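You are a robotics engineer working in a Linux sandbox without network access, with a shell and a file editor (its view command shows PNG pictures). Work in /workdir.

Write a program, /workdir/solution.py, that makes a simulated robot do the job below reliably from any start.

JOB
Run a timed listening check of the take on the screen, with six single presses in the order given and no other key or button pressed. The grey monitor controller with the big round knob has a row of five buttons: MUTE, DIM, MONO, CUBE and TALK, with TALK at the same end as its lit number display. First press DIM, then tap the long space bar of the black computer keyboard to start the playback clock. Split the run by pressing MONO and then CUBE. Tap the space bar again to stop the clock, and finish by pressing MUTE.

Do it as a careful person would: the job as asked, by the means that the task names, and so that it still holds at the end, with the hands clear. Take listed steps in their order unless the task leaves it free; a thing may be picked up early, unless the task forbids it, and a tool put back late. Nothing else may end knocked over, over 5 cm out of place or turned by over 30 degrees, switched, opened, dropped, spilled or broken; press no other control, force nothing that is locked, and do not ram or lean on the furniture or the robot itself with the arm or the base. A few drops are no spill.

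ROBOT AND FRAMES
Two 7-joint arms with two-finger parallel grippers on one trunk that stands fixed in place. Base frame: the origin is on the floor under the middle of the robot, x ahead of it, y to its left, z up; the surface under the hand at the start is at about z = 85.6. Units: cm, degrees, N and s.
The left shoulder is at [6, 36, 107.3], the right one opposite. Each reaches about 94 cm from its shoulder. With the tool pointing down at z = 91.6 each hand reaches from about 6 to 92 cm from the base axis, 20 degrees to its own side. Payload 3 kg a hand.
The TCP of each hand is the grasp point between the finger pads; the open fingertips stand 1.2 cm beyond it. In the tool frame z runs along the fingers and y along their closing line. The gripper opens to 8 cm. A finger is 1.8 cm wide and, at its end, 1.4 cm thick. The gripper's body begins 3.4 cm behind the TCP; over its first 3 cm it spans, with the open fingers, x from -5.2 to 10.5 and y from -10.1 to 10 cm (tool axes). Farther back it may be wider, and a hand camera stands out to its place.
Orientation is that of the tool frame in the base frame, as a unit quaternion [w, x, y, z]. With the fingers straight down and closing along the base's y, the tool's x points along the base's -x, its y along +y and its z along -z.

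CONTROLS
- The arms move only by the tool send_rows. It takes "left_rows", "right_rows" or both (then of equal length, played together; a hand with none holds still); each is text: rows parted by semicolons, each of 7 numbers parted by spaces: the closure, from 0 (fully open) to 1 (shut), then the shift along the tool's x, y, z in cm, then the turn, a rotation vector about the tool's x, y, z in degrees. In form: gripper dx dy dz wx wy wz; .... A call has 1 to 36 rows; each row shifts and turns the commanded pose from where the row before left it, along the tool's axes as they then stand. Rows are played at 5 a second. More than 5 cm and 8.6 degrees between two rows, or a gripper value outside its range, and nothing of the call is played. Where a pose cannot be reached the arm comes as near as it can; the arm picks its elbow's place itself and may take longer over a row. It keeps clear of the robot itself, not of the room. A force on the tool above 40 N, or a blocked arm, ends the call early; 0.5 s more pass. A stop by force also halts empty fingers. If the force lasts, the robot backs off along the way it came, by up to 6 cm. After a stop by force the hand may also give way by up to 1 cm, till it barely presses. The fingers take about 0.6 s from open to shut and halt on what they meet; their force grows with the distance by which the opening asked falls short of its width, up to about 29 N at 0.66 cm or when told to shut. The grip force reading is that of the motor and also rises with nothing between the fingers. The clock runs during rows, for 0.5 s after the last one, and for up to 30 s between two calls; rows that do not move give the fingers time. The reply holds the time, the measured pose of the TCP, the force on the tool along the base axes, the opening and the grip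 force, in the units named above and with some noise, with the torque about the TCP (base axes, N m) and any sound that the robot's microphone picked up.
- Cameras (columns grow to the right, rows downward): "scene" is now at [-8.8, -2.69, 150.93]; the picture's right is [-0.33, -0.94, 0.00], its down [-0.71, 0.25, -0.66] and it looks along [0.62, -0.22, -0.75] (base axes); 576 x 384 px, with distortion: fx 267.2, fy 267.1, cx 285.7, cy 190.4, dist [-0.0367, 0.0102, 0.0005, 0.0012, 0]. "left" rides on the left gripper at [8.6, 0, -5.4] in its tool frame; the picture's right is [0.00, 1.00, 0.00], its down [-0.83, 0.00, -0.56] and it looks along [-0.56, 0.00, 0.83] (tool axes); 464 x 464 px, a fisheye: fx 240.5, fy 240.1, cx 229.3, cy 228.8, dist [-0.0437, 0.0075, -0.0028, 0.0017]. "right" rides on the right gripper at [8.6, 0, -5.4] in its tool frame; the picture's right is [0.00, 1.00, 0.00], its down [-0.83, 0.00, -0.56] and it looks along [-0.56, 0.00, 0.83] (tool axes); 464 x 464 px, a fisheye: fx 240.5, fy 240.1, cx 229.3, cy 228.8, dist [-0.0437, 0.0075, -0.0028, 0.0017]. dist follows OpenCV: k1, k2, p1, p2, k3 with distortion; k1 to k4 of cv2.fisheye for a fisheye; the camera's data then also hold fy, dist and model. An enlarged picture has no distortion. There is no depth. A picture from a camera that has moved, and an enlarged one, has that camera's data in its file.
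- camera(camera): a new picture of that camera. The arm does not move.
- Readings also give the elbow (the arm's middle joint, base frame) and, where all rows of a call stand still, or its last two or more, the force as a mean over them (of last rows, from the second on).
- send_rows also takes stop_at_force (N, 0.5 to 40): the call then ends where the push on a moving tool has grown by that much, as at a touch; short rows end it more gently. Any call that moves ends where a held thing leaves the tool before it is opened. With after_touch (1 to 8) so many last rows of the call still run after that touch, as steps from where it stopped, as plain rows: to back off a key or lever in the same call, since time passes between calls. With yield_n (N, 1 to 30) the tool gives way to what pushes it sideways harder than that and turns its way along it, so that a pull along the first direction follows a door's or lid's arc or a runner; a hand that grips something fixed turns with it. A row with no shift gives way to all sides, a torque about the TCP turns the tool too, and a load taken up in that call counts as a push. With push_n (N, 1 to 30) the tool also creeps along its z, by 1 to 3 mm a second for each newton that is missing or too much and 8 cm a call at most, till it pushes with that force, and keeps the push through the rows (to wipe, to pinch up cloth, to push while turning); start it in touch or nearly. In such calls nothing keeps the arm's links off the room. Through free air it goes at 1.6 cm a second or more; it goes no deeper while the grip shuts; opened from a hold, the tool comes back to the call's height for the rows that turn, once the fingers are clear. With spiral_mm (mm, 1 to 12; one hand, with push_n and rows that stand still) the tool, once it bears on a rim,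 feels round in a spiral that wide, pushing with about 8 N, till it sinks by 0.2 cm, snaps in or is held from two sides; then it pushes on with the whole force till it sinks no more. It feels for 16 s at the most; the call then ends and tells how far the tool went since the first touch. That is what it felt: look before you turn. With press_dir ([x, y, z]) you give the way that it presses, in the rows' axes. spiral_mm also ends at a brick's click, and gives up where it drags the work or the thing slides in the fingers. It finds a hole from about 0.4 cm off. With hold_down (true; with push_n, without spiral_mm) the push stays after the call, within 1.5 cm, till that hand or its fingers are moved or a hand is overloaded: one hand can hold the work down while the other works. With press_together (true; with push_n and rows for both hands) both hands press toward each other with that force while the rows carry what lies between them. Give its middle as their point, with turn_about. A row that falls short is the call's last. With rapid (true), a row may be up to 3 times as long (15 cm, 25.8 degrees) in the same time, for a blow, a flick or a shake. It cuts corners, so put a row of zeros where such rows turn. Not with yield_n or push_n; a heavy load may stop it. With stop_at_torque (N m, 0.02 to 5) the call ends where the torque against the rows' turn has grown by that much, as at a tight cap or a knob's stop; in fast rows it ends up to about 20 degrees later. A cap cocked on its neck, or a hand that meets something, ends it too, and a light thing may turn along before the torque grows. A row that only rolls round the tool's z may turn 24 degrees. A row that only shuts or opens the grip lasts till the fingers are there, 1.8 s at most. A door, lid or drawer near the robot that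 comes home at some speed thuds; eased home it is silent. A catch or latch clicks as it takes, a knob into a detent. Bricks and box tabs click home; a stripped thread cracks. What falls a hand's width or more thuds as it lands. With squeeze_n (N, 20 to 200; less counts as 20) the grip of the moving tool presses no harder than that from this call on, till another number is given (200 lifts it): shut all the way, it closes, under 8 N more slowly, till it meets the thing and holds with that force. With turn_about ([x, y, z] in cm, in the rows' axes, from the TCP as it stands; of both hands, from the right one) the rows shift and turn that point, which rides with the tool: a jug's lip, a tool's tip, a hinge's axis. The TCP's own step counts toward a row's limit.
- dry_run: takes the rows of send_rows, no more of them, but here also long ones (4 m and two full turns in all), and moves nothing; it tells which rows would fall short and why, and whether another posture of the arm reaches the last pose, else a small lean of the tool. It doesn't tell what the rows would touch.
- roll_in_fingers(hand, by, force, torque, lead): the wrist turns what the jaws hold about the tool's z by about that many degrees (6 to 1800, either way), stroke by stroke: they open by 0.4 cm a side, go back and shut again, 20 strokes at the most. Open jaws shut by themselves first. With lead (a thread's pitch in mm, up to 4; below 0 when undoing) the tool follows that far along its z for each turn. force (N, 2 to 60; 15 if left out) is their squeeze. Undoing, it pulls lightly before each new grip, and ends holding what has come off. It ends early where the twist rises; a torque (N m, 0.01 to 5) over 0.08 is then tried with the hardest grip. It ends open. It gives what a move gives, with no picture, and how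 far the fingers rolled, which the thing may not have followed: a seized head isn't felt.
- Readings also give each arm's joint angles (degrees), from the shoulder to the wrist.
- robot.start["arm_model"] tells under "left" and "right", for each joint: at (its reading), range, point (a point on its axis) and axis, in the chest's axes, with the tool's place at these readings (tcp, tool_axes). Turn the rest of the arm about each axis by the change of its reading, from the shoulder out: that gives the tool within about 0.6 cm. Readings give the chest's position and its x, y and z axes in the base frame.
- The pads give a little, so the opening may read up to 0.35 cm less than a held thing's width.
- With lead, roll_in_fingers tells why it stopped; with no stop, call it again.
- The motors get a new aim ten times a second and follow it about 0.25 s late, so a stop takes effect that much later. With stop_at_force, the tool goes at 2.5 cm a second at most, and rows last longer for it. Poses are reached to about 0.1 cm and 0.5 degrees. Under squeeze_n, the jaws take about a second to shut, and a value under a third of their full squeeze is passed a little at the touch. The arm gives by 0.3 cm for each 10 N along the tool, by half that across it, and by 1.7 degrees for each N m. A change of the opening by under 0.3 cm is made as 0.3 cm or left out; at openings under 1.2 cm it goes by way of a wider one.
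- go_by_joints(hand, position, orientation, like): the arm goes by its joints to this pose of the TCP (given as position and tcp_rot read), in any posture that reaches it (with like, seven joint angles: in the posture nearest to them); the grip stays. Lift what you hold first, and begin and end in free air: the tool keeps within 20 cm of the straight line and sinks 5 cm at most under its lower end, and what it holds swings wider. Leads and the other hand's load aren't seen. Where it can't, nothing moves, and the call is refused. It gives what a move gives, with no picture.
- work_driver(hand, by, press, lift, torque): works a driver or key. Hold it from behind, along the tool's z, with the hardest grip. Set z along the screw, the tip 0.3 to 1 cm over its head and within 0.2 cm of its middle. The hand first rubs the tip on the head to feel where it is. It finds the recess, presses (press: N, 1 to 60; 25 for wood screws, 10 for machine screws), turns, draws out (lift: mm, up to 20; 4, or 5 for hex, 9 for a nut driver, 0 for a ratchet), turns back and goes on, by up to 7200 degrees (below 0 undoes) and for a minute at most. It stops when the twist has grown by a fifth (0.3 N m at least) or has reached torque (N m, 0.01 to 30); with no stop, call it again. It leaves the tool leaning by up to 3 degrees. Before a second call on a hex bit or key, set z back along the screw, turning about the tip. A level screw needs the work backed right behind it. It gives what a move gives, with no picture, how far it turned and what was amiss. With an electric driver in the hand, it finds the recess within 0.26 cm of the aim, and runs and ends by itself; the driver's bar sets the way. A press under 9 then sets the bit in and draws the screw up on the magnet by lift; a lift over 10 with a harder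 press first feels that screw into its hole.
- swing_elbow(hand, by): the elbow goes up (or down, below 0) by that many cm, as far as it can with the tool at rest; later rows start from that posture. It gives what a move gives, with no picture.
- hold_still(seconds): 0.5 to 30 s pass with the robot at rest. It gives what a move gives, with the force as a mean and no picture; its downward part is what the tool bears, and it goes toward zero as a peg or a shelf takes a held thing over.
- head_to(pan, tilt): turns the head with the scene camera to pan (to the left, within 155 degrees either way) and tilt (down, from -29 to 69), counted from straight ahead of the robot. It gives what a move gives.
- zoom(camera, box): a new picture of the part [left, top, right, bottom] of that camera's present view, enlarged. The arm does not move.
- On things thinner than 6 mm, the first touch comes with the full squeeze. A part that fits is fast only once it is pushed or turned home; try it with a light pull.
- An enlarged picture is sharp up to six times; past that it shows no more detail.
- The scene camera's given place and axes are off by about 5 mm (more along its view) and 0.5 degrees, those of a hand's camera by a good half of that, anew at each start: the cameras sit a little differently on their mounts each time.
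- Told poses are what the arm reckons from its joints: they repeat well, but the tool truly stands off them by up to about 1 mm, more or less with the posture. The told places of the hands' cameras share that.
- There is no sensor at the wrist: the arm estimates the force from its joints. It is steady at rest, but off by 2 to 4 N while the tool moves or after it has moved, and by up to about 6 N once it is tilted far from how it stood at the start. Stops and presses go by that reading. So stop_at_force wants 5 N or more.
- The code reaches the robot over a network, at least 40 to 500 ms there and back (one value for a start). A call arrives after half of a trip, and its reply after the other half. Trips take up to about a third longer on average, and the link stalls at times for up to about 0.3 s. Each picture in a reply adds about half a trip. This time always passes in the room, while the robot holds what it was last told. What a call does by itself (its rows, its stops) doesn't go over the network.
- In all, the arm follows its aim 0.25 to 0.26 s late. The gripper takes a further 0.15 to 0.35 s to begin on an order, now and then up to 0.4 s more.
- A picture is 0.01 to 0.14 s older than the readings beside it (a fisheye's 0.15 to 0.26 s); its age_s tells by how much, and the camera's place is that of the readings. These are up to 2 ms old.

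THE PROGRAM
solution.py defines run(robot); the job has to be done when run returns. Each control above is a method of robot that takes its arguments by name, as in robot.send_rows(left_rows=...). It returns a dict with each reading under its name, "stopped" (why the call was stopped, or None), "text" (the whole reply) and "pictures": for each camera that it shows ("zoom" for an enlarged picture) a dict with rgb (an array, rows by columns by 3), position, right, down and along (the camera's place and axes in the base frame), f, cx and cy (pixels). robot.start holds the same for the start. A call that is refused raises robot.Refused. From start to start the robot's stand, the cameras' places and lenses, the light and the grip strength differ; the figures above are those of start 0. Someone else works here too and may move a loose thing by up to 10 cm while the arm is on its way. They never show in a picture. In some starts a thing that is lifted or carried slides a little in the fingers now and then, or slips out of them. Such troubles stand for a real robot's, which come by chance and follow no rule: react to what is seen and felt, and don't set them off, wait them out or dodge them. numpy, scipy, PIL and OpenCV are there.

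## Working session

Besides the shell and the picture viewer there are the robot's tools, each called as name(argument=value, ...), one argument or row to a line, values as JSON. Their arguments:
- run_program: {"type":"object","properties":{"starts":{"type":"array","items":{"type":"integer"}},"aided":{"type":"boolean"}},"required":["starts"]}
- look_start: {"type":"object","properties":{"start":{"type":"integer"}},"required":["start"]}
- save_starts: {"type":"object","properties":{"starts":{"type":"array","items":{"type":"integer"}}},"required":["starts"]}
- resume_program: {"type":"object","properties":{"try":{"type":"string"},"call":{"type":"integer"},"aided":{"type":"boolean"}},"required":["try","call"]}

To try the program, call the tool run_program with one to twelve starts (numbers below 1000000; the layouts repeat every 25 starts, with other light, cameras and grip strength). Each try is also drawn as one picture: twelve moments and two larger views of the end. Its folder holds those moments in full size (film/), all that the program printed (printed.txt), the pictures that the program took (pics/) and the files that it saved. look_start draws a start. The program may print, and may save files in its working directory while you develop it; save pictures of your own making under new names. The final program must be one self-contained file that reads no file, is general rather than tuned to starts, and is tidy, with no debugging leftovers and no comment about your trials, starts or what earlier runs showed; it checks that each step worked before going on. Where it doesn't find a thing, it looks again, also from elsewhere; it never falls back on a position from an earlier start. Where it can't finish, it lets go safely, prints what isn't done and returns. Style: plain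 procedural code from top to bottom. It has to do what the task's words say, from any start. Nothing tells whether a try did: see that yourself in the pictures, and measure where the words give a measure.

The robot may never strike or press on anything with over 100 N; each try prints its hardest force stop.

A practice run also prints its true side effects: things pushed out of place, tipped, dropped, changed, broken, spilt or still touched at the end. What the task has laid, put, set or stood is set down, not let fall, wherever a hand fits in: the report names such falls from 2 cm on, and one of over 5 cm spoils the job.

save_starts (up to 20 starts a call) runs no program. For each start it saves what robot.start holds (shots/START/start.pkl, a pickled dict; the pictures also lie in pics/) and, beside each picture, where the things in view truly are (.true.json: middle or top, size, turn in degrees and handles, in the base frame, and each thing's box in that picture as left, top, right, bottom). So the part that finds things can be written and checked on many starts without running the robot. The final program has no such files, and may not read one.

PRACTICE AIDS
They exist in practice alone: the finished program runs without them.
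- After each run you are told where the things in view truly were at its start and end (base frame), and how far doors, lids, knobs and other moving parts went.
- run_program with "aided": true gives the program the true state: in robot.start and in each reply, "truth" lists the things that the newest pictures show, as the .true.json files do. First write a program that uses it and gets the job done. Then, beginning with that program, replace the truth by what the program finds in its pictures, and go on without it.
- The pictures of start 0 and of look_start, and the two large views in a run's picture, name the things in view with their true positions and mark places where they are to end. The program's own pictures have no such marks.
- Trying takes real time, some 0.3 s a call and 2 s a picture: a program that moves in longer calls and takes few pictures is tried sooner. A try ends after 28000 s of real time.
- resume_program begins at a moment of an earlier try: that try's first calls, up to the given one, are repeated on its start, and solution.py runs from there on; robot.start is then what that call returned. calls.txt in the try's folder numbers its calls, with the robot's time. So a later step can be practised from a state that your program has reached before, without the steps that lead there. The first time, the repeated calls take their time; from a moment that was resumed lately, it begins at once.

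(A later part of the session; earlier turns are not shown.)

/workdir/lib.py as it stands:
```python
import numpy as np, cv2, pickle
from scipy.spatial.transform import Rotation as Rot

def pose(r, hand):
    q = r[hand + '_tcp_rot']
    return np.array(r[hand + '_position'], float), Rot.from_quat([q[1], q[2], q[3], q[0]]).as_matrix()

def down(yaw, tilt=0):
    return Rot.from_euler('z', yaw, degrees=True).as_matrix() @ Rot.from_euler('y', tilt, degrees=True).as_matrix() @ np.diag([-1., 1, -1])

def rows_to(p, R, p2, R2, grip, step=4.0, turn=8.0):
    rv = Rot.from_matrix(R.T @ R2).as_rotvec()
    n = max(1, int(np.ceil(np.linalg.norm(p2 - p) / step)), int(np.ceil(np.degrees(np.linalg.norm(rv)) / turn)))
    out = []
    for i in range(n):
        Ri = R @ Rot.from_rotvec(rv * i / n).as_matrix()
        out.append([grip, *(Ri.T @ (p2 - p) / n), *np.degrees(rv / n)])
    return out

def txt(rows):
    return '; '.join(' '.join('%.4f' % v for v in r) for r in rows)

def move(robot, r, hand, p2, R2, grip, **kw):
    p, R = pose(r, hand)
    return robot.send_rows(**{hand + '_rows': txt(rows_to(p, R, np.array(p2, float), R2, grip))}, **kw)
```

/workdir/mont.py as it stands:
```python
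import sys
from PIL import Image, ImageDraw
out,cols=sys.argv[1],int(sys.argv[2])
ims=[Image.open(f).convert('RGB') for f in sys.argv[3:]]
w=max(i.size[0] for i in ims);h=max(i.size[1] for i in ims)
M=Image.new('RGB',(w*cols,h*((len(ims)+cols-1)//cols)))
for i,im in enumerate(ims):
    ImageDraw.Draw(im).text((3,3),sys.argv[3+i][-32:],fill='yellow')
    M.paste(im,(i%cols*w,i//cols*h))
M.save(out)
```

run_program(
  starts=[0],
  aided=true,
)

```text
start 0: the program ran to its end; ended at 32 s after 29 calls; force stops 0; side effects: none; picture: runs/005_start0/film.png
truly, at the start (base frame, cm): dim button middle [36.7, 6.3, 89.4], slid to -0.0 (shut 0.0, open 0.2); Space key middle [53.7, -24.0, 87.3], slid to -0.0 (shut 0.0, open 0.3); mono button middle [36.7, 3.9, 89.4], slid to -0.0 (shut 0.0, open 0.2); cube button middle [36.7, 1.5, 89.4], slid to -0.0 (shut 0.0, open 0.2); mute button middle [36.7, 8.7, 89.4], slid to -0.0 (shut 0.0, open 0.2); upper equaliser input knob middle [74.5, -15.5, 109.4], turned to 0.0 degrees (shut -135.0, open 135.0); power sequencer amp button middle [75.2, 20.6, 108.8], slid to -0.0 (shut 0.0, open 0.2); power sequencer valve button middle [75.2, 22.7, 108.8], slid to -0.0 (shut 0.0, open 0.2); upper equaliser gain knob middle [74.5, -23.7, 109.5], turned to -68.0 degrees (shut -135.0, open 135.0); power sequencer rack button middle [75.2, 24.8, 108.8], slid to -0.0 (shut 0.0, open 0.2); upper equaliser line button middle [75.2, -18.5, 108.8], slid to -0.0 (shut 0.0, open 0.2); upper equaliser phase button middle [75.2, -20.2, 108.8], slid to -0.0 (shut 0.0, open 0.2); power sequencer desk button middle [75.2, 26.9, 108.8], slid to -0.0 (shut 0.0, open 0.2); lower equaliser input knob middle [74.5, -15.5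, 105.2], turned to -68.0 degrees (shut -135.0, open 135.0); lower equaliser gain knob middle [74.5, -23.7, 105.1], turned to 0.0 degrees (shut -135.0, open 135.0); upper equaliser low knob middle [74.5, -27.7, 109.4], turned to 0.0 degrees (shut -135.0, open 135.0)
truly, at the end (base frame, cm): dim button middle [36.7, 6.3, 89.4], slid to -0.0 (shut 0.0, open 0.2); Space key middle [53.7, -24.0, 87.3], slid to -0.0 (shut 0.0, open 0.3); mono button middle [36.7, 3.9, 89.4], slid to -0.0 (shut 0.0, open 0.2); cube button middle [36.7, 1.5, 89.4], slid to -0.0 (shut 0.0, open 0.2); mute button middle [36.7, 8.7, 89.4], slid to -0.0 (shut 0.0, open 0.2); talk button middle [36.7, -0.9, 89.4], slid to -0.0 (shut 0.0, open 0.2); main volume knob middle [42.9, 4.3, 91.2], turned to -68.0 degrees (shut -135.0, open 135.0); monitor controller middle [42.1, 3.9, 88.5], turned -90.0 degrees; pick tin middle [42.5, 19.5, 86.7], turned -90.0 degrees; upper equaliser input knob middle [74.5, -15.5, 109.4], turned to 0.0 degrees (shut -135.0, open 135.0); upper equaliser gain knob middle [74.5, -23.7, 109.5], turned to -68.0 degrees (shut -135.0, open 135.0); upper equaliser line button middle [75.2, -18.5, 108.8], slid to -0.0 (shut 0.0, open 0.2); upper equaliser phase button middle [75.2, -20.2, 108.8], slid to -0.0 (shut 0.0, open 0.2); Ctrl key middle [53.4, -12.3, 87.3], slid to -0.0 (shut 0.0, open 0.3); lower equaliser input knob middle [74.5, -15.5, 105.2], turned to -68.0 degrees (shut -135.0, open 135.0); lower equaliser gain knob middle [74.5, -23.7, 105.1], turned to 0.0 degrees (shut -135.0, open 135.0)
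truly, parts that move: dim button slides from 0 (shut) to 2 (open) mm: -0 at the start, -0 to -0 on the way, -0 at the end; Space key slides from 0 (shut) to 3 (open) mm: -0 at the start, -0 to -0 on the way, -0 at the end; mono button slides from 0 (shut) to 2 (open) mm: -0 at the start, -0 to 2 on the way, -0 at the end; cube button slides from 0 (shut) to 2 (open) mm: -0 at the start, -0 to -0 on the way, -0 at the end; mute button slides from 0 (shut) to 2 (open) mm: -0 at the start, -0 to -0 on the way, -0 at the end; upper equaliser input knob turns from -135 (shut) to 135 (open) degrees: 0 at the start, 0 to 0 on the way, 0 at the end; power sequencer amp button slides from 0 (shut) to 2 (open) mm: -0 at the start, -0 to -0 on the way, -0 at the end; power sequencer valve button slides from 0 (shut) to 2 (open) mm: -0 at the start, -0 to -0 on the way, -0 at the end
[[-2.18396739e-16  9.83571471e-01  1.80519145e-01]
 [ 1.00000000e+00  2.22044605e-16  0.00000000e+00]
 [-4.00833023e-17  1.80519145e-01 -9.83571471e-01]]
mono button
  t 7.1 [34.43, 3.91, 90.74] [1.1, 0.2, -0.7] w 2.36 stop None None -0.0 [36.7, 3.9, 89.4] []
  t 8.4 [34.47, 3.88, 90.59] [0.2, -0.9, 0.7] w 2.36 stop None None -0.0 [36.7, 3.9, 89.4] []
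  t 9.6 [34.45, 3.88, 90.48] [1.7, 0.8, 0.4] w 2.36 stop None None -0.0 [36.7, 3.9, 89.4] []
  t 10.8 [34.47, 3.87, 90.41] [1.4, 0.8, 0.4] w 2.36 stop None None -0.0 [36.7, 3.9, 89.4] []
  t 12.0 [34.55, 3.87, 90.36] [1.1, -0.1, 1.0] w 2.32 stop None click 0.07 [36.7, 3.9, 89.3] []
  t 13.2 [34.55, 3.84, 90.26] [1.9, 0.1, 1.6] w 2.36 stop None None 0.16 [36.7, 3.9, 89.2] []
  t 14.4 [34.56, 3.84, 90.21] [1.6, 0.2, 2.5] w 2.36 stop None None 0.2 [36.7, 3.9, 89.2] []
  t 15.6 [34.54, 3.86, 90.22] [1.1, 1.0, 5.1] w 2.36 stop None None 0.2 [36.7, 3.9, 89.2] []
  t 16.8 [34.54, 3.86, 90.21] [0.7, 1.7, 7.6] w 2.36 stop None None 0.2 [36.7, 3.9, 89.2] []
  t 18.0 [34.56, 3.86, 90.21] [-2.3, 3.6, 10.5] w 2.32 stop None None 0.2 [36.7, 3.9, 89.2] []
  t 19.2 [34.56, 3.86, 90.2] [-3.3, 4.4, 13.0] w 2.32 stop None None 0.2 [36.7, 3.9, 89.2] []
  t 20.6 [34.54, 3.86, 90.2] [-0.4, 3.0, 10.2] w 2.36 stop None None 0.2 [36.7, 3.9, 89.2] []
  t 21.8 [34.54, 3.86, 90.21] [0.5, 2.3, 7.6] w 2.36 stop None None 0.2 [36.7, 3.9, 89.2] []
  t 23.0 [34.54, 3.86, 90.22] [1.0, 1.5, 5.1] w 2.36 stop None None 0.2 [36.7, 3.9, 89.2] []
  t 24.2 [34.54, 3.86, 90.23] [1.6, 0.7, 2.8] w 2.36 stop None None 0.2 [36.7, 3.9, 89.2] []
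  t 25.4 [34.54, 3.87, 90.28] [1.5, 0.5, 1.6] w 2.36 stop None None 0.15 [36.7, 3.9, 89.2] []
  t 26.6 [34.51, 3.87, 90.37] [0.0, 1.3, 1.6] w 2.36 stop None None 0.06 [36.7, 3.9, 89.3] []
  t 27.8 [34.51, 3.86, 90.43] [0.5, 1.5, 1.5] w 2.36 stop None None 0.0 [36.7, 3.9, 89.4] []
  t 29.0 [34.49, 3.88, 90.53] [0.7, 0.5, -0.1] w 2.36 stop None None -0.0 [36.7, 3.9, 89.4] []
  t 30.2 [34.48, 3.88, 90.61] [1.5, 0.9, -0.5] w 2.36 stop None None -0.0 [36.7, 3.9, 89.4] []
  t 31.4 [34.5, 3.87, 90.73] [2.2, 0.5, -1.6] w 2.36 stop None None -0.0 [36.7, 3.9, 89.4] []
```

```bash
cd /workdir; cd runs/005_start0/pics; python ../../../mont.py /workdir/pics/a.png 4 *zoom.png
```

```text
(no output)
```

View /workdir/pics/a.png

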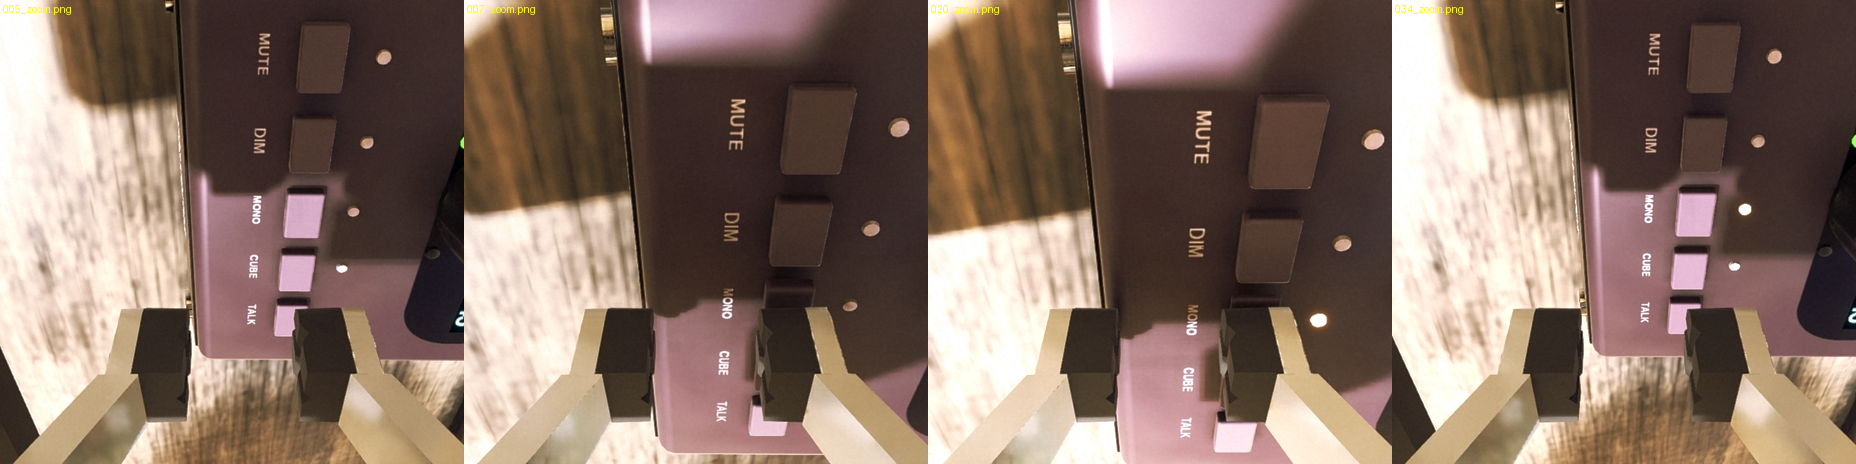

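```bash
cd /workdir; cat >> lib.py <<'E'

def project(cam, pts):
    d = (np.atleast_2d(pts) - cam['position']) @ np.array([cam['right'], cam['down'], cam['along']]).T
    xy = d[:, :2] / np.maximum(d[:, 2:], 1e-3)
    r = np.maximum(np.linalg.norm(xy, axis=1, keepdims=True), 1e-9)
    k = cam.get('dist')
    if cam.get('model') == 'fisheye':
        t = np.arctan(r)
        xy = xy / r * t * (1 + k[0] * t**2 + k[1] * t**4 + k[2] * t**6 + k[3] * t**8)
    elif k is not None:
        xy = xy * (1 + k[0] * r**2 + k[1] * r**4)
    return xy * [cam['f'], cam.get('fy', cam['f'])] + [cam['cx'], cam['cy']]

def hand_cam(robot, r):
    c = robot.start['pictures']['right']
    p0, R0 = pose(robot.start, 'right')
    p, R = pose(r, 'right')
    M = R @ R0.T
    return dict(c, position=p + M @ (c['position'] - p0), right=M @ c['right'], down=M @ c['down'], along=M @ c['along'])

def zoom_at(robot, r, point, radius, tag=None):
    c = hand_cam(robot, r)
    u = project(c, point)[0]
    h = radius * c['f'] / np.linalg.norm(point - c['position'])
    box = np.clip(np.round([u[0] - h, u[1] - h, u[0] + h, u[1] + h]), 0, 463)
    z = robot.zoom(camera='right', box=[int(b) for b in box])['pictures']['zoom']
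    LOG.append(dict(tag=tag, pic=z, pose=pose(r, 'right'), box=box))
    return z
LOG = []
E
cat > body.py <<'E'
def brief(r, hand):
    print('  t', r['time_s'], r[hand + '_position'], r[hand + '_wrist_force'], 'w', r[hand + '_grip_width'], 'stop', r['stopped'], r.get('heard'), [k for k in r if k.startswith('a touch')])

def run(robot):
    r = robot.start
    T = {t['name']: t for t in r['truth']}
    g = 0.65
    pl, Rl = pose(r, 'left'); pr, Rr = pose(r, 'right')
    r = move(robot, r, 'left', [38, 48, 116], down(0), 0)
    r = move(robot, r, 'right', [40, -35, 118], down(0), g)
    r = robot.head_to(pan=-5, tilt=48)
    LOG.append(dict(tag='scene', pic=robot.camera(camera='scene')['pictures']['scene']))
    LOG.append(dict(tag='scenez', pic=robot.zoom(camera='scene', box=[150, 100, 450, 300])['pictures']['zoom']))
    r = robot.head_to(pan=-10, tilt=10)
    LOG.append(dict(tag='room', pic=robot.camera(camera='scene')['pictures']['scene']))
    mono = np.array(T['mono button']['handles'][0]); bar = np.array(T['Space key']['handles'][0])
    for dy in (-4, 4):
        R = down(0)
        r = move(robot, r, 'right', bar + [0, dy, 0] - R @ [2, 0, 14], R, g)
        zoom_at(robot, r, bar + [2, 0, 0], 10, 'kb')
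    for yaw, h in ((0, 14), (60, 10), (150, 10), (90, 8)):
        R = down(yaw)
        r = move(robot, r, 'right', mono + [2, 0, 0] - R @ [4, 0, h], R, g)
        brief(r, 'right')
        zoom_at(robot, r, mono + [2, 0, 0], 8, 'ctl')
    Rb = Rot.from_euler('y', -10.4, degrees=True).as_matrix() @ down(90)
    for name in ['dim button', 'Space key', 'mono button', 'cube button', 'Space key', 'mute button']:
        top = np.array(T[name]['handles'][0])
        key = name == 'Space key'
        R = down(0) if key else Rb
        tip = np.array([0.4, 0, 1.2]) if key else np.array([0, -(r['right_grip_width'] / 2 + 0.7), 1.2])
        p, R0 = pose(r, 'right')
        goal = top - R @ (tip + [0, 0, 3])
        if np.linalg.norm(goal - p) > 10:
            r = move(robot, r, 'right', [p[0], p[1], 99], R0, g)
            r = move(robot, r, 'right', [goal[0], goal[1], 99], R, g)
        r = move(robot, r, 'right', goal, R, g)
        lamp = top + [1.8, 0, 0]
        if key:
            zoom_at(robot, r, top, 8, 'kb_hover')
        else:
            zoom_at(robot, r, lamp, 4, 'before')
            zoom_at(robot, r, lamp, 0.5, 'before_t')
        print(name); brief(r, 'right')
        rows = [[g, 0, 0, 0.5, 0, 0, 0]] * 5 + [[g, 0, 0, (0.5 + (0.3 if key else 0.2) + 0.3) / 4, 0, 0, 0]] * 4
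        rows += [[g, 0, 0, -sum(x[3] for x in rows) / 2, 0, 0, 0]] * 2
        r = robot.send_rows(right_rows=txt(rows), stop_at_force=7, after_touch=2)
        brief(r, 'right')
        r = move(robot, r, 'right', goal, R, g)
        if key:
            LOG.append(dict(tag='screen', pic=robot.zoom(camera='scene', box=[220, 100, 420, 230])['pictures']['zoom']))
        else:
            zoom_at(robot, r, lamp, 4, 'after')
            zoom_at(robot, r, lamp, 0.5, 'after_t')
    pickle.dump(dict(log=LOG, T=T, start=robot.start), open('log.pkl', 'wb'))
E
cat lib.py body.py > solution.py
```

```text
(no output)
```

run_program(
  starts=[0,1],
  aided=true,
)

```text
start 0: the program ran to its end; ended at 71 s after 65 calls; force stops 0; side effects: key v was pressed out of turn; key n was pressed out of turn; key m was pressed out of turn; picture: runs/006_start0/film.png
truly, at the start (base frame, cm): dim button middle [36.7, 6.3, 89.4], slid to -0.0 (shut 0.0, open 0.2); Space key middle [53.7, -24.0, 87.3], slid to -0.0 (shut 0.0, open 0.3); mono button middle [36.7, 3.9, 89.4], slid to -0.0 (shut 0.0, open 0.2); cube button middle [36.7, 1.5, 89.4], slid to -0.0 (shut 0.0, open 0.2); mute button middle [36.7, 8.7, 89.4], slid to -0.0 (shut 0.0, open 0.2); upper equaliser input knob middle [74.5, -15.5, 109.4], turned to 0.0 degrees (shut -135.0, open 135.0); power sequencer amp button middle [75.2, 20.6, 108.8], slid to -0.0 (shut 0.0, open 0.2); power sequencer valve button middle [75.2, 22.7, 108.8], slid to -0.0 (shut 0.0, open 0.2); upper equaliser gain knob middle [74.5, -23.7, 109.5], turned to -68.0 degrees (shut -135.0, open 135.0); power sequencer rack button middle [75.2, 24.8, 108.8], slid to -0.0 (shut 0.0, open 0.2); upper equaliser line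 button middle [75.2, -18.5, 108.8], slid to -0.0 (shut 0.0, open 0.2); upper equaliser phase button middle [75.2, -20.2, 108.8], slid to -0.0 (shut 0.0, open 0.2); power sequencer desk button middle [75.2, 26.9, 108.8], slid to -0.0 (shut 0.0, open 0.2); lower equaliser input knob middle [74.5, -15.5, 105.2], turned to -68.0 degrees (shut -135.0, open 135.0); lower equaliser gain knob middle [74.5, -23.7, 105.1], turned to 0.0 degrees (shut -135.0, open 135.0); upper equaliser low knob middle [74.5, -27.7, 109.4], turned to 0.0 degrees (shut -135.0, open 135.0)
truly, at the end (base frame, cm): dim button middle [36.7, 6.3, 89.4], slid to -0.0 (shut 0.0, open 0.2); Space key middle [53.7, -24.1, 87.3], slid to -0.0 (shut 0.0, open 0.3); mono button middle [36.7, 3.9, 89.4], slid to -0.0 (shut 0.0, open 0.2); cube button middle [36.7, 1.5, 89.4], slid to -0.0 (shut 0.0, open 0.2); mute button middle [36.7, 8.7, 89.4], slid to -0.0 (shut 0.0, open 0.2); main volume knob middle [42.8, 4.3, 91.2], turned to -68.0 degrees (shut -135.0, open 135.0); monitor controller middle [42.1, 3.9, 88.5], turned -90.0 degrees; talk button middle [36.7, -0.9, 89.4], slid to -0.0 (shut 0.0, open 0.2); pick tin middle [42.5, 19.5, 86.7], turned -90.0 degrees; valve stand middle [51.5, 30.0, 87.0], turned -86.0 degrees; Ctrl key middle [53.3, -12.3, 87.3], slid to -0.0 (shut 0.0, open 0.3); spare valve middle [51.3, 32.7, 91.7], turned -86.0 degrees; guitar pick middle [39.0, 46.7, 85.7], turned 10.0 degrees; Fn key middle [53.4, -14.7, 87.3], slid to -0.0 (shut 0.0, open 0.3); Shift key middle [55.2, -13.2, 87.3], slid to -0.0 (shut 0.0, open 0.3); front valve middle [60.5, 44.3, 94.7], turned -90.0 degrees
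truly, parts that move: dim button slides from 0 (shut) to 2 (open) mm: -0 at the start, -0 to -0 on the way, -0 at the end; Space key slides from 0 (shut) to 3 (open) mm: -0 at the start, -0 to -0 on the way, -0 at the end; mono button slides from 0 (shut) to 2 (open) mm: -0 at the start, -0 to -0 on the way, -0 at the end; cube button slides from 0 (shut) to 2 (open) mm: -0 at the start, -0 to -0 on the way, -0 at the end; mute button slides from 0 (shut) to 2 (open) mm: -0 at the start, -0 to -0 on the way, -0 at the end; upper equaliser input knob turns from -135 (shut) to 135 (open) degrees: 0 at the start, 0 to 0 on the way, 0 at the end; power sequencer amp button slides from 0 (shut) to 2 (open) mm: -0 at the start, -0 to -0 on the way, -0 at the end; power sequencer valve button slides from 0 (shut) to 2 (open) mm: -0 at the start, -0 to -0 on the way, -0 at the end
  t 12.8 [42.51, 3.84, 103.72] [-0.6, 0.3, -0.2] w 2.76 stop None None []
  t 15.2 [40.62, 7.4, 99.54] [0.5, 0.4, 1.1] w 2.76 stop None None []
  t 18.4 [35.07, 5.92, 99.62] [0.0, 0.5, 0.3] w 2.76 stop None None []
  t 20.7 [38.72, 7.92, 97.55] [-0.7, 0.7, 1.1] w 2.76 stop None None []
dim button
  t 21.8 [33.77, 6.25, 93.37] [-0.4, 0.0, -0.2] w 2.76 stop None None []
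  t 26.0 [33.77, 6.22, 93.33] [-0.1, 1.2, 1.3] w 2.76 stop None click []
Space key
  t 32.1 [54.11, -24.0, 91.81] [0.0, 1.5, 0.9] w 2.76 stop None None []
  t 35.6 [54.08, -23.98, 90.29] [0.3, 0.4, -0.5] w 2.76 stop None click, click, click, click ['a touch in row 10; it went on from row 11']
mono button
  t 41.5 [33.84, 3.96, 93.31] [-0.3, 1.7, 0.0] w 2.76 stop None None []
  t 45.1 [34.12, 3.89, 91.83] [1.0, 1.5, 0.1] w 2.76 stop None click ['a touch in row 10; it went on from row 11']
cube button
  t 47.0 [33.86, 1.56, 93.37] [0.1, 1.0, -0.4] w 2.76 stop None None []
  t 50.7 [34.12, 1.47, 91.79] [0.0, 0.9, 0.3] w 2.76 stop None click ['a touch in row 10; it went on from row 11']
Space key
  t 56.8 [54.02, -24.0, 91.82] [0.0, 1.8, -0.2] w 2.76 stop None None []
  t 60.3 [54.0, -23.99, 90.22] [0.5, 0.8, -0.4] w 2.76 stop None click, click, click, click ['a touch in row 10; it went on from row 11']
mute button
  t 66.3 [33.82, 8.72, 93.41] [-1.1, 0.8, 1.2] w 2.76 stop None None []
  t 70.0 [34.24, 8.64, 91.84] [0.3, 0.8, -1.1] w 2.76 stop None click ['a touch in row 10; it went on from row 11']

start 1: the program ran to its end; ended at 86 s after 65 calls; force stops 0; side effects: key v was pressed out of turn; key n was pressed out of turn; key m was pressed out of turn; picture: runs/006_start1/film.png
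truly, at the start (base frame, cm): dim button middle [41.7, 11.3, 89.4], slid to -0.0 (shut 0.0, open 0.2); Space key middle [58.7, -19.0, 87.3], slid to -0.0 (shut 0.0, open 0.3); mono button middle [41.7, 8.9, 89.4], slid to -0.0 (shut 0.0, open 0.2); cube button middle [41.7, 6.5, 89.4], slid to -0.0 (shut 0.0, open 0.2); mute button middle [41.7, 13.7, 89.4], slid to -0.0 (shut 0.0, open 0.2); upper equaliser input knob middle [79.5, -10.5, 109.4], turned to 0.0 degrees (shut -135.0, open 135.0); upper equaliser gain knob middle [79.5, -18.7, 109.5], turned to -68.0 degrees (shut -135.0, open 135.0); upper equaliser phase button middle [80.2, -15.2, 108.8], slid to -0.0 (shut 0.0, open 0.2); upper equaliser line button middle [80.2, -13.5, 108.8], slid to -0.0 (shut 0.0, open 0.2); upper equaliser low knob middle [79.5, -22.7, 109.4], turned to 0.0 degrees (shut -135.0, open 135.0); lower equaliser input knob middle [79.5, -10.5, 105.2], turned to -68.0 degrees (shut -135.0, open 135.0); lower equaliser gain knob middle [79.5, -18.7, 105.1], turned to 0.0 degrees (shut -135.0, open 135.0); lower equaliser phase button middle [80.2, -15.2, 104.6], slid to -0.0 (shut 0.0, open 0.2); lower equaliser low knob middle [79.5, -22.7, 105.1], turned to 68.0 degrees (shut -135.0, open 135.0); upper equaliser mid knob middle [79.5, -26.7, 109.4], turned to 0.0 degrees (shut -135.0, open 135.0); main volume knob middle [47.9, 9.3, 91.2], turned to -68.0 degrees (shut -135.0, open 135.0)
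truly, at the end (base frame, cm): dim button middle [41.7, 11.3, 89.4], slid to -0.0 (shut 0.0, open 0.2); Space key middle [58.7, -19.0, 87.3], slid to -0.0 (shut 0.0, open 0.3); mono button middle [41.7, 8.9, 89.4], slid to -0.0 (shut 0.0, open 0.2); cube button middle [41.7, 6.5, 89.4], slid to -0.0 (shut 0.0, open 0.2); mute button middle [41.7, 13.7, 89.4], slid to -0.0 (shut 0.0, open 0.2); main volume knob middle [47.9, 9.3, 91.2], turned to -68.0 degrees (shut -135.0, open 135.0); monitor controller middle [47.1, 8.9, 88.5], turned -90.0 degrees; talk button middle [41.7, 4.1, 89.4], slid to -0.0 (shut 0.0, open 0.2); pick tin middle [47.5, 24.5, 86.7], turned -90.0 degrees; valve stand middle [56.5, 35.0, 87.0], turned -86.0 degrees; Ctrl key middle [58.4, -7.3, 87.3], slid to -0.0 (shut 0.0, open 0.3); spare valve middle [56.3, 37.7, 91.7], turned -86.0 degrees; Fn key middle [58.5, -9.6, 87.3], slid to -0.0 (shut 0.0, open 0.3); guitar pick middle [44.0, 51.7, 85.7], turned 10.0 degrees; Shift key middle [60.3, -8.1, 87.3], slid to -0.0 (shut 0.0, open 0.3); Caps key middle [62.2, -7.6, 87.3], slid to -0.0 (shut 0.0, open 0.3)
truly, parts that move: dim button slides from 0 (shut) to 2 (open) mm: -0 at the start, -0 to -0 on the way, -0 at the end; Space key slides from 0 (shut) to 3 (open) mm: -0 at the start, -0 to -0 on the way, -0 at the end; mono button slides from 0 (shut) to 2 (open) mm: -0 at the start, -0 to -0 on the way, -0 at the end; cube button slides from 0 (shut) to 2 (open) mm: -0 at the start, -0 to -0 on the way, -0 at the end; mute button slides from 0 (shut) to 2 (open) mm: -0 at the start, -0 to -0 on the way, -0 at the end; upper equaliser input knob turns from -135 (shut) to 135 (open) degrees: 0 at the start, 0 to 0 on the way, 0 at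 the end; upper equaliser gain knob turns from -135 (shut) to 135 (open) degrees: -68 at the start, -68 to -68 on the way, -68 at the end; upper equaliser phase button slides from 0 (shut) to 2 (open) mm: -0 at the start, -0 to -0 on the way, -0 at the end
  t 15.2 [47.63, 8.82, 103.61] [-1.0, -1.4, 0.2] w 2.75 stop None None []
  t 17.9 [45.6, 12.36, 99.63] [-1.3, -1.3, 0.1] w 2.75 stop None None []
  t 21.5 [40.13, 10.94, 99.71] [-0.7, -0.6, 0.9] w 2.75 stop None None []
  t 24.2 [43.6, 12.91, 97.6] [-0.9, -1.7, 0.9] w 2.75 stop None None []
dim button
  t 26.5 [38.85, 11.29, 93.3] [-1.5, -1.9, 0.4] w 2.75 stop None None []
  t 30.9 [39.12, 11.24, 91.94] [-1.5, -1.8, -1.5] w 2.75 stop None click ['a touch in row 10; it went on from row 11']
Space key
  t 39.1 [59.06, -19.02, 91.71] [-1.3, -2.0, 0.9] w 2.75 stop None None []
  t 43.0 [59.05, -19.03, 90.29] [-1.0, -1.5, -1.1] w 2.75 stop None click, click, click, click ['a touch in row 10; it went on from row 11']
mono button
  t 49.9 [38.78, 8.95, 93.28] [-2.6, -1.5, 0.5] w 2.75 stop None None []
  t 54.6 [38.77, 8.91, 93.33] [-2.2, -2.1, -0.8] w 2.75 stop None click []
cube button
  t 57.4 [38.86, 6.48, 93.4] [-1.3, -0.5, -1.5] w 2.75 stop None None []
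  t 61.6 [39.11, 6.51, 91.86] [-0.8, -1.4, 0.1] w 2.75 stop None click ['a touch in row 10; it went on from row 11']
Space key
  t 68.9 [59.07, -19.04, 91.89] [-2.4, -1.4, -0.6] w 2.75 stop None None []
  t 72.7 [59.05, -19.08, 90.32] [-1.5, -1.3, -0.7] w 2.75 stop None click, click, click, click ['a touch in row 10; it went on from row 11']
mute button
  t 79.7 [38.86, 13.66, 93.4] [-0.4, -1.7, 0.3] w 2.75 stop None None []
  t 84.4 [38.81, 13.63, 93.42] [-1.2, -1.6, -0.6] w 2.75 stop None click []
```

```bash
cd /workdir; cat > showlog.py <<'E'
import sys,pickle,numpy as np
from PIL import Image, ImageDraw
out,cols,size,tags=sys.argv[1],int(sys.argv[2]),int(sys.argv[3]),sys.argv[4].split(',')
ims=[]
for run in sys.argv[5:]:
    for e in pickle.load(open(run+'/log.pkl','rb'))['log']:
        if e['tag'] in tags:
            im=Image.fromarray(e['pic']['rgb']); s=size/im.size[0]
            im=im.resize((size,int(im.size[1]*s)),Image.LANCZOS)
            ImageDraw.Draw(im).text((3,3),run[5:]+' '+e['tag'],fill='yellow'); ims.append(im)
w=max(i.size[0] for i in ims);h=max(i.size[1] for i in ims)
M=Image.new('RGB',(w*cols,h*((len(ims)+cols-1)//cols)))
for i,im in enumerate(ims): M.paste(im,(i%cols*w,i//cols*h))
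M.save(out)
E
python showlog.py pics/a.png 4 400 kb,ctl,kb_hover runs/006_start0 runs/006_start1; python showlog.py pics/b.png 8 200 before,after,before_t,after_t runs/006_start0 runs/006_start1
```

```text
(no output)
```

View /workdir/pics/a.png

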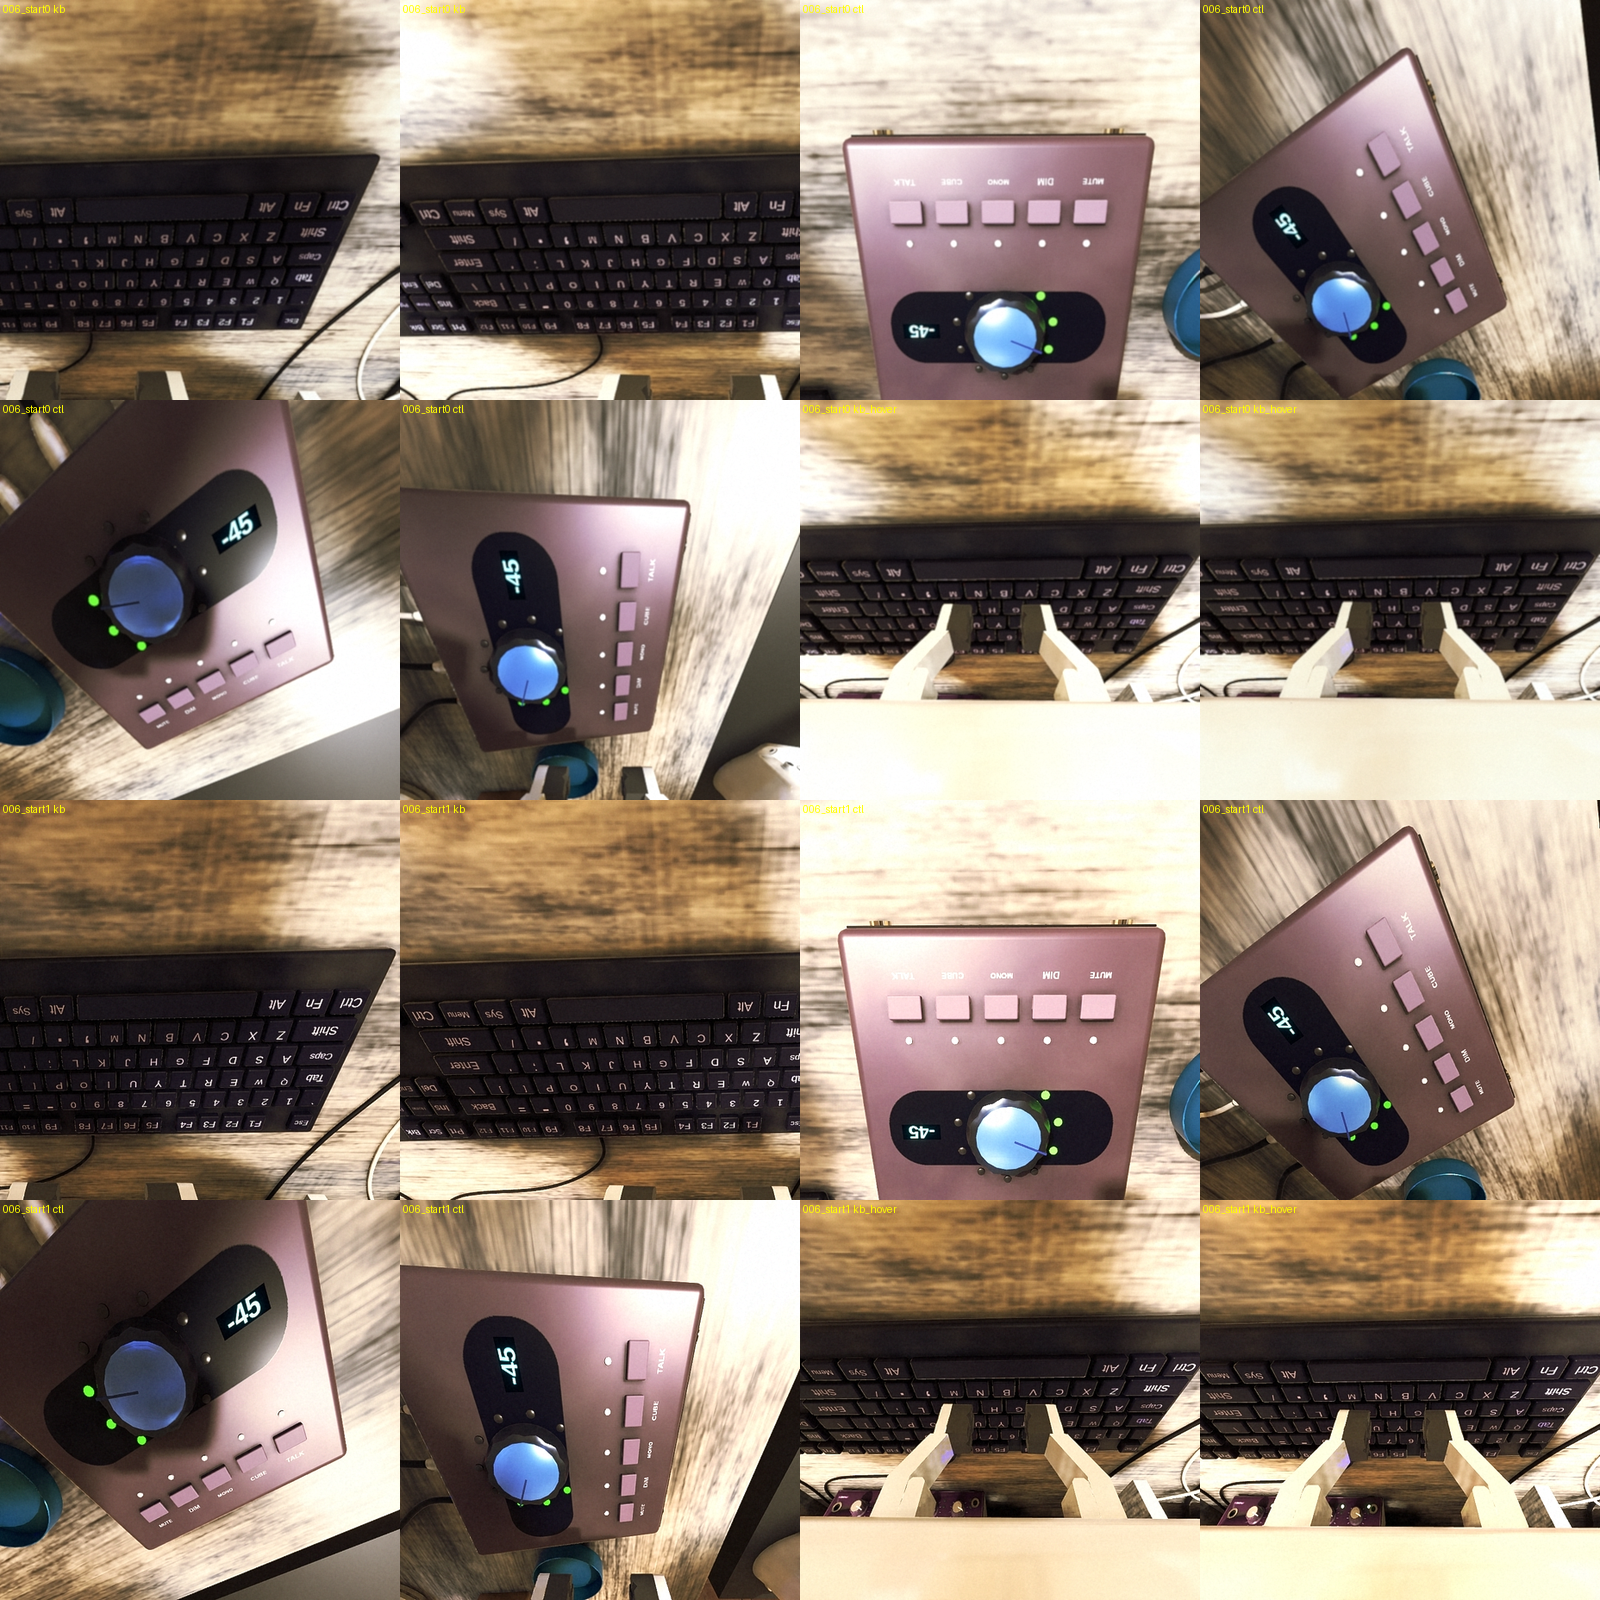

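View /workdir/pics/b.png

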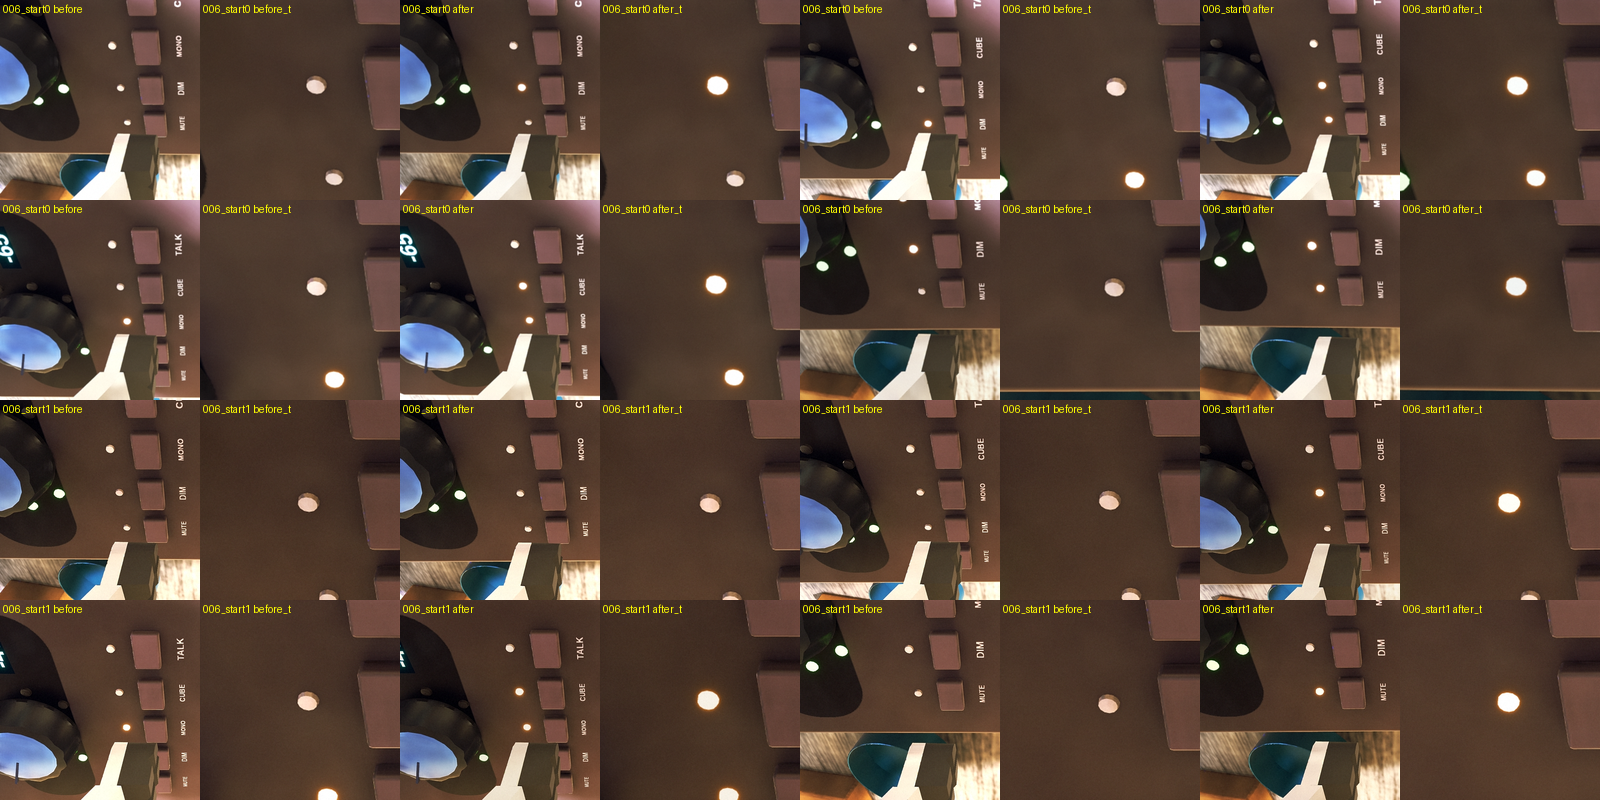

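```bash
cd /workdir; cat > body.py <<'E'
def lampval(robot, r, lamp):
    z = zoom_at(robot, r, lamp, 0.5, 'lamp')
    im = cv2.GaussianBlur(z['rgb'].astype(np.float32), (0, 0), 6)[130:330, 130:330]
    return im[..., 1].max()

def run(robot):
    r = robot.start
    T = {t['name']: t for t in r['truth']}
    g = 0.65
    r = move(robot, r, 'left', [38, 48, 116], down(0), 0)
    R = Rot.from_euler('y', -10.4, degrees=True).as_matrix() @ down(90)
    top = np.array(T['dim button']['handles'][0])
    r = move(robot, r, 'right', top + [0, 0, 12], R, g)
    tip = np.array([0, -(r['right_grip_width'] / 2 + 0.7), 1.2])
    goal = top - R @ (tip + [0, 0, 1.5])
    lamp = top + [1.8, 0, 0]
    r = move(robot, r, 'right', goal, R, g)
    v = lampval(robot, r, lamp)
    D = lambda d: [g, 0, 0, d, 0, 0, 0]
    styles = {
     'A': ([D(0.5)] * 2 + [D(0.25)] * 4 + [D(-1)] * 2, dict(stop_at_force=7, after_touch=2)),
     'B': ([D(0.5)] * 4 + [D(0)] + [D(-1)] * 2, {}),
     'C': ([D(1.0)] * 2 + [D(0)] + [D(-2)], {}),
     'D': ([D(0.6)] * 2 + [D(0.1)] * 8 + [D(-0.1)] * 8 + [D(-1.2)], {}),
    }
    for s, (rows, kw) in styles.items():
        out = []
        for i in range(12):
            r = robot.send_rows(right_rows=txt(rows), **kw)
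            h = r.get('heard'); t = any(k.startswith('a touch') for k in r)
            r = move(robot, r, 'right', goal, R, g)
            v2 = lampval(robot, r, lamp)
            out.append('%d%s%s%s' % (v2, '' if h == 'click' else '[%s]' % h, 't' if t else '', '' if abs(v2 - v) > 10 else ' SAME'))
            v = v2
        print(s, out)
E
cat lib.py body.py > solution.py
```

```text
(no output)
```

run_program(
  starts=[1],
  aided=true,
)

```text
start 1: the program ran to its end; ended at 206 s after 148 calls; force stops 2, the hardest at 40 N; side effects: none; picture: runs/007_start1/film.png
truly, at the start (base frame, cm): dim button middle [41.7, 11.3, 89.4], slid to -0.0 (shut 0.0, open 0.2); Space key middle [58.7, -19.0, 87.3], slid to -0.0 (shut 0.0, open 0.3); mono button middle [41.7, 8.9, 89.4], slid to -0.0 (shut 0.0, open 0.2); cube button middle [41.7, 6.5, 89.4], slid to -0.0 (shut 0.0, open 0.2); mute button middle [41.7, 13.7, 89.4], slid to -0.0 (shut 0.0, open 0.2); upper equaliser input knob middle [79.5, -10.5, 109.4], turned to 0.0 degrees (shut -135.0, open 135.0); upper equaliser gain knob middle [79.5, -18.7, 109.5], turned to -68.0 degrees (shut -135.0, open 135.0); upper equaliser phase button middle [80.2, -15.2, 108.8], slid to -0.0 (shut 0.0, open 0.2); upper equaliser line button middle [80.2, -13.5, 108.8], slid to -0.0 (shut 0.0, open 0.2); upper equaliser low knob middle [79.5, -22.7, 109.4], turned to 0.0 degrees (shut -135.0, open 135.0); lower equaliser input knob middle [79.5, -10.5, 105.2], turned to -68.0 degrees (shut -135.0, open 135.0); lower equaliser gain knob middle [79.5, -18.7, 105.1], turned to 0.0 degrees (shut -135.0, open 135.0); lower equaliser phase button middle [80.2, -15.2, 104.6], slid to -0.0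 (shut 0.0, open 0.2); lower equaliser low knob middle [79.5, -22.7, 105.1], turned to 68.0 degrees (shut -135.0, open 135.0); upper equaliser mid knob middle [79.5, -26.7, 109.4], turned to 0.0 degrees (shut -135.0, open 135.0); main volume knob middle [47.9, 9.3, 91.2], turned to -68.0 degrees (shut -135.0, open 135.0)
truly, at the end (base frame, cm): dim button middle [41.6, 11.3, 89.4], slid to -0.0 (shut 0.0, open 0.2); Space key middle [58.7, -19.0, 87.3], slid to -0.0 (shut 0.0, open 0.3); mono button middle [41.6, 8.9, 89.4], slid to -0.0 (shut 0.0, open 0.2); cube button middle [41.6, 6.5, 89.4], slid to -0.0 (shut 0.0, open 0.2); mute button middle [41.6, 13.7, 89.4], slid to -0.0 (shut 0.0, open 0.2); talk button middle [41.6, 4.1, 89.4], slid to -0.0 (shut 0.0, open 0.2); monitor controller middle [47.0, 8.9, 88.5], turned -90.0 degrees; main volume knob middle [47.8, 9.3, 91.2], turned to -68.0 degrees (shut -135.0, open 135.0); pick tin middle [47.5, 24.5, 86.7], turned -90.0 degrees; Ctrl key middle [58.4, -7.3, 87.3], slid to -0.0 (shut 0.0, open 0.3); Fn key middle [58.4, -9.6, 87.3], slid to -0.0 (shut 0.0, open 0.3); Shift key middle [60.3, -8.1, 87.3], slid to -0.0 (shut 0.0, open 0.3); valve stand middle [56.5, 35.0, 87.0], turned -86.0 degrees; Caps key middle [62.1, -7.6, 87.3], slid to -0.0 (shut 0.0, open 0.3); Alt key middle [58.5, -12.0, 87.3], slid to -0.0 (shut 0.0, open 0.3); guitar pick middle [44.0, 51.7, 85.7], turned 10.0 degrees
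truly, parts that move: dim button slides from 0 (shut) to 2 (open) mm: -0 at the start, -0 to 1.4 on the way, -0 at the end; Space key slides from 0 (shut) to 3 (open) mm: -0 at the start, -0 to -0 on the way, -0 at the end; mono button slides from 0 (shut) to 2 (open) mm: -0 at the start, -0 to -0 on the way, -0 at the end; cube button slides from 0 (shut) to 2 (open) mm: -0 at the start, -0 to -0 on the way, -0 at the end; mute button slides from 0 (shut) to 2 (open) mm: -0 at the start, -0 to -0 on the way, -0 at the end; upper equaliser input knob turns from -135 (shut) to 135 (open) degrees: 0 at the start, 0 to 0 on the way, 0 at the end; upper equaliser gain knob turns from -135 (shut) to 135 (open) degrees: -68 at the start, -68 to -68 on the way, -68 at the end; upper equaliser phase button slides from 0 (shut) to 2 (open) mm: -0 at the start, -0 to -0 on the way, -0 at the end
A ['250t', '237', '254', '237t', '254', '239', '254', '232t', '253t', '238', '254t', '252t SAME']
B ['254 SAME', '232', '240 SAME', '228', '254', '224', '254', '253 SAME', '254 SAME', '252 SAME', '250 SAME', '250 SAME']
C ['254 SAME', '234', '254', '230', '254', '241', '249 SAME', '254 SAME', '254 SAME', '245 SAME', '218', '253']
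D ['233', '254', '241', '253', '244 SAME', '254 SAME', '251 SAME', '254 SAME', '244', '254 SAME', '242', '254']
```

```bash
cd /workdir; python - <<'E'
import glob
from PIL import Image, ImageDraw
fs=sorted(glob.glob('runs/007_start1/pics/*zoom.png'))
M=Image.new('RGB',(13*120,4*120))
for i,f in enumerate(fs):
    im=Image.open(f).crop((112,112,352,352)).resize((120,120))
    ImageDraw.Draw(im).text((2,2),str(i),fill='yellow')
    j=i-1
    M.paste(im,(0,0) if i==0 else ((j%12+1)*120,j//12*120))
M.save('pics/a.png')
L=[l.split() for l in open('runs/007_start1/calls.txt')]
t=[float(l[1]) for l in L]
for s in range(4):
    print([round(t[4+3*(12*s+i)]-t[3+3*(12*s+i)],1) for i in range(12)])
E
```

```text
[3.0, 2.9, 2.9, 3.1, 2.9, 3.0, 2.9, 3.1, 3.0, 2.9, 3.0, 3.1]
[2.4, 2.3, 2.3, 2.3, 2.3, 2.3, 2.3, 2.3, 2.3, 2.3, 2.4, 2.3]
[1.7, 1.7, 1.8, 1.7, 1.7, 1.7, 1.7, 1.6, 1.5, 1.7, 1.9, 1.8]
[4.8, 4.7, 4.8, 4.7, 4.7, 4.7, 4.7, 4.7, 4.7, 4.7, 4.8, 4.7]
```

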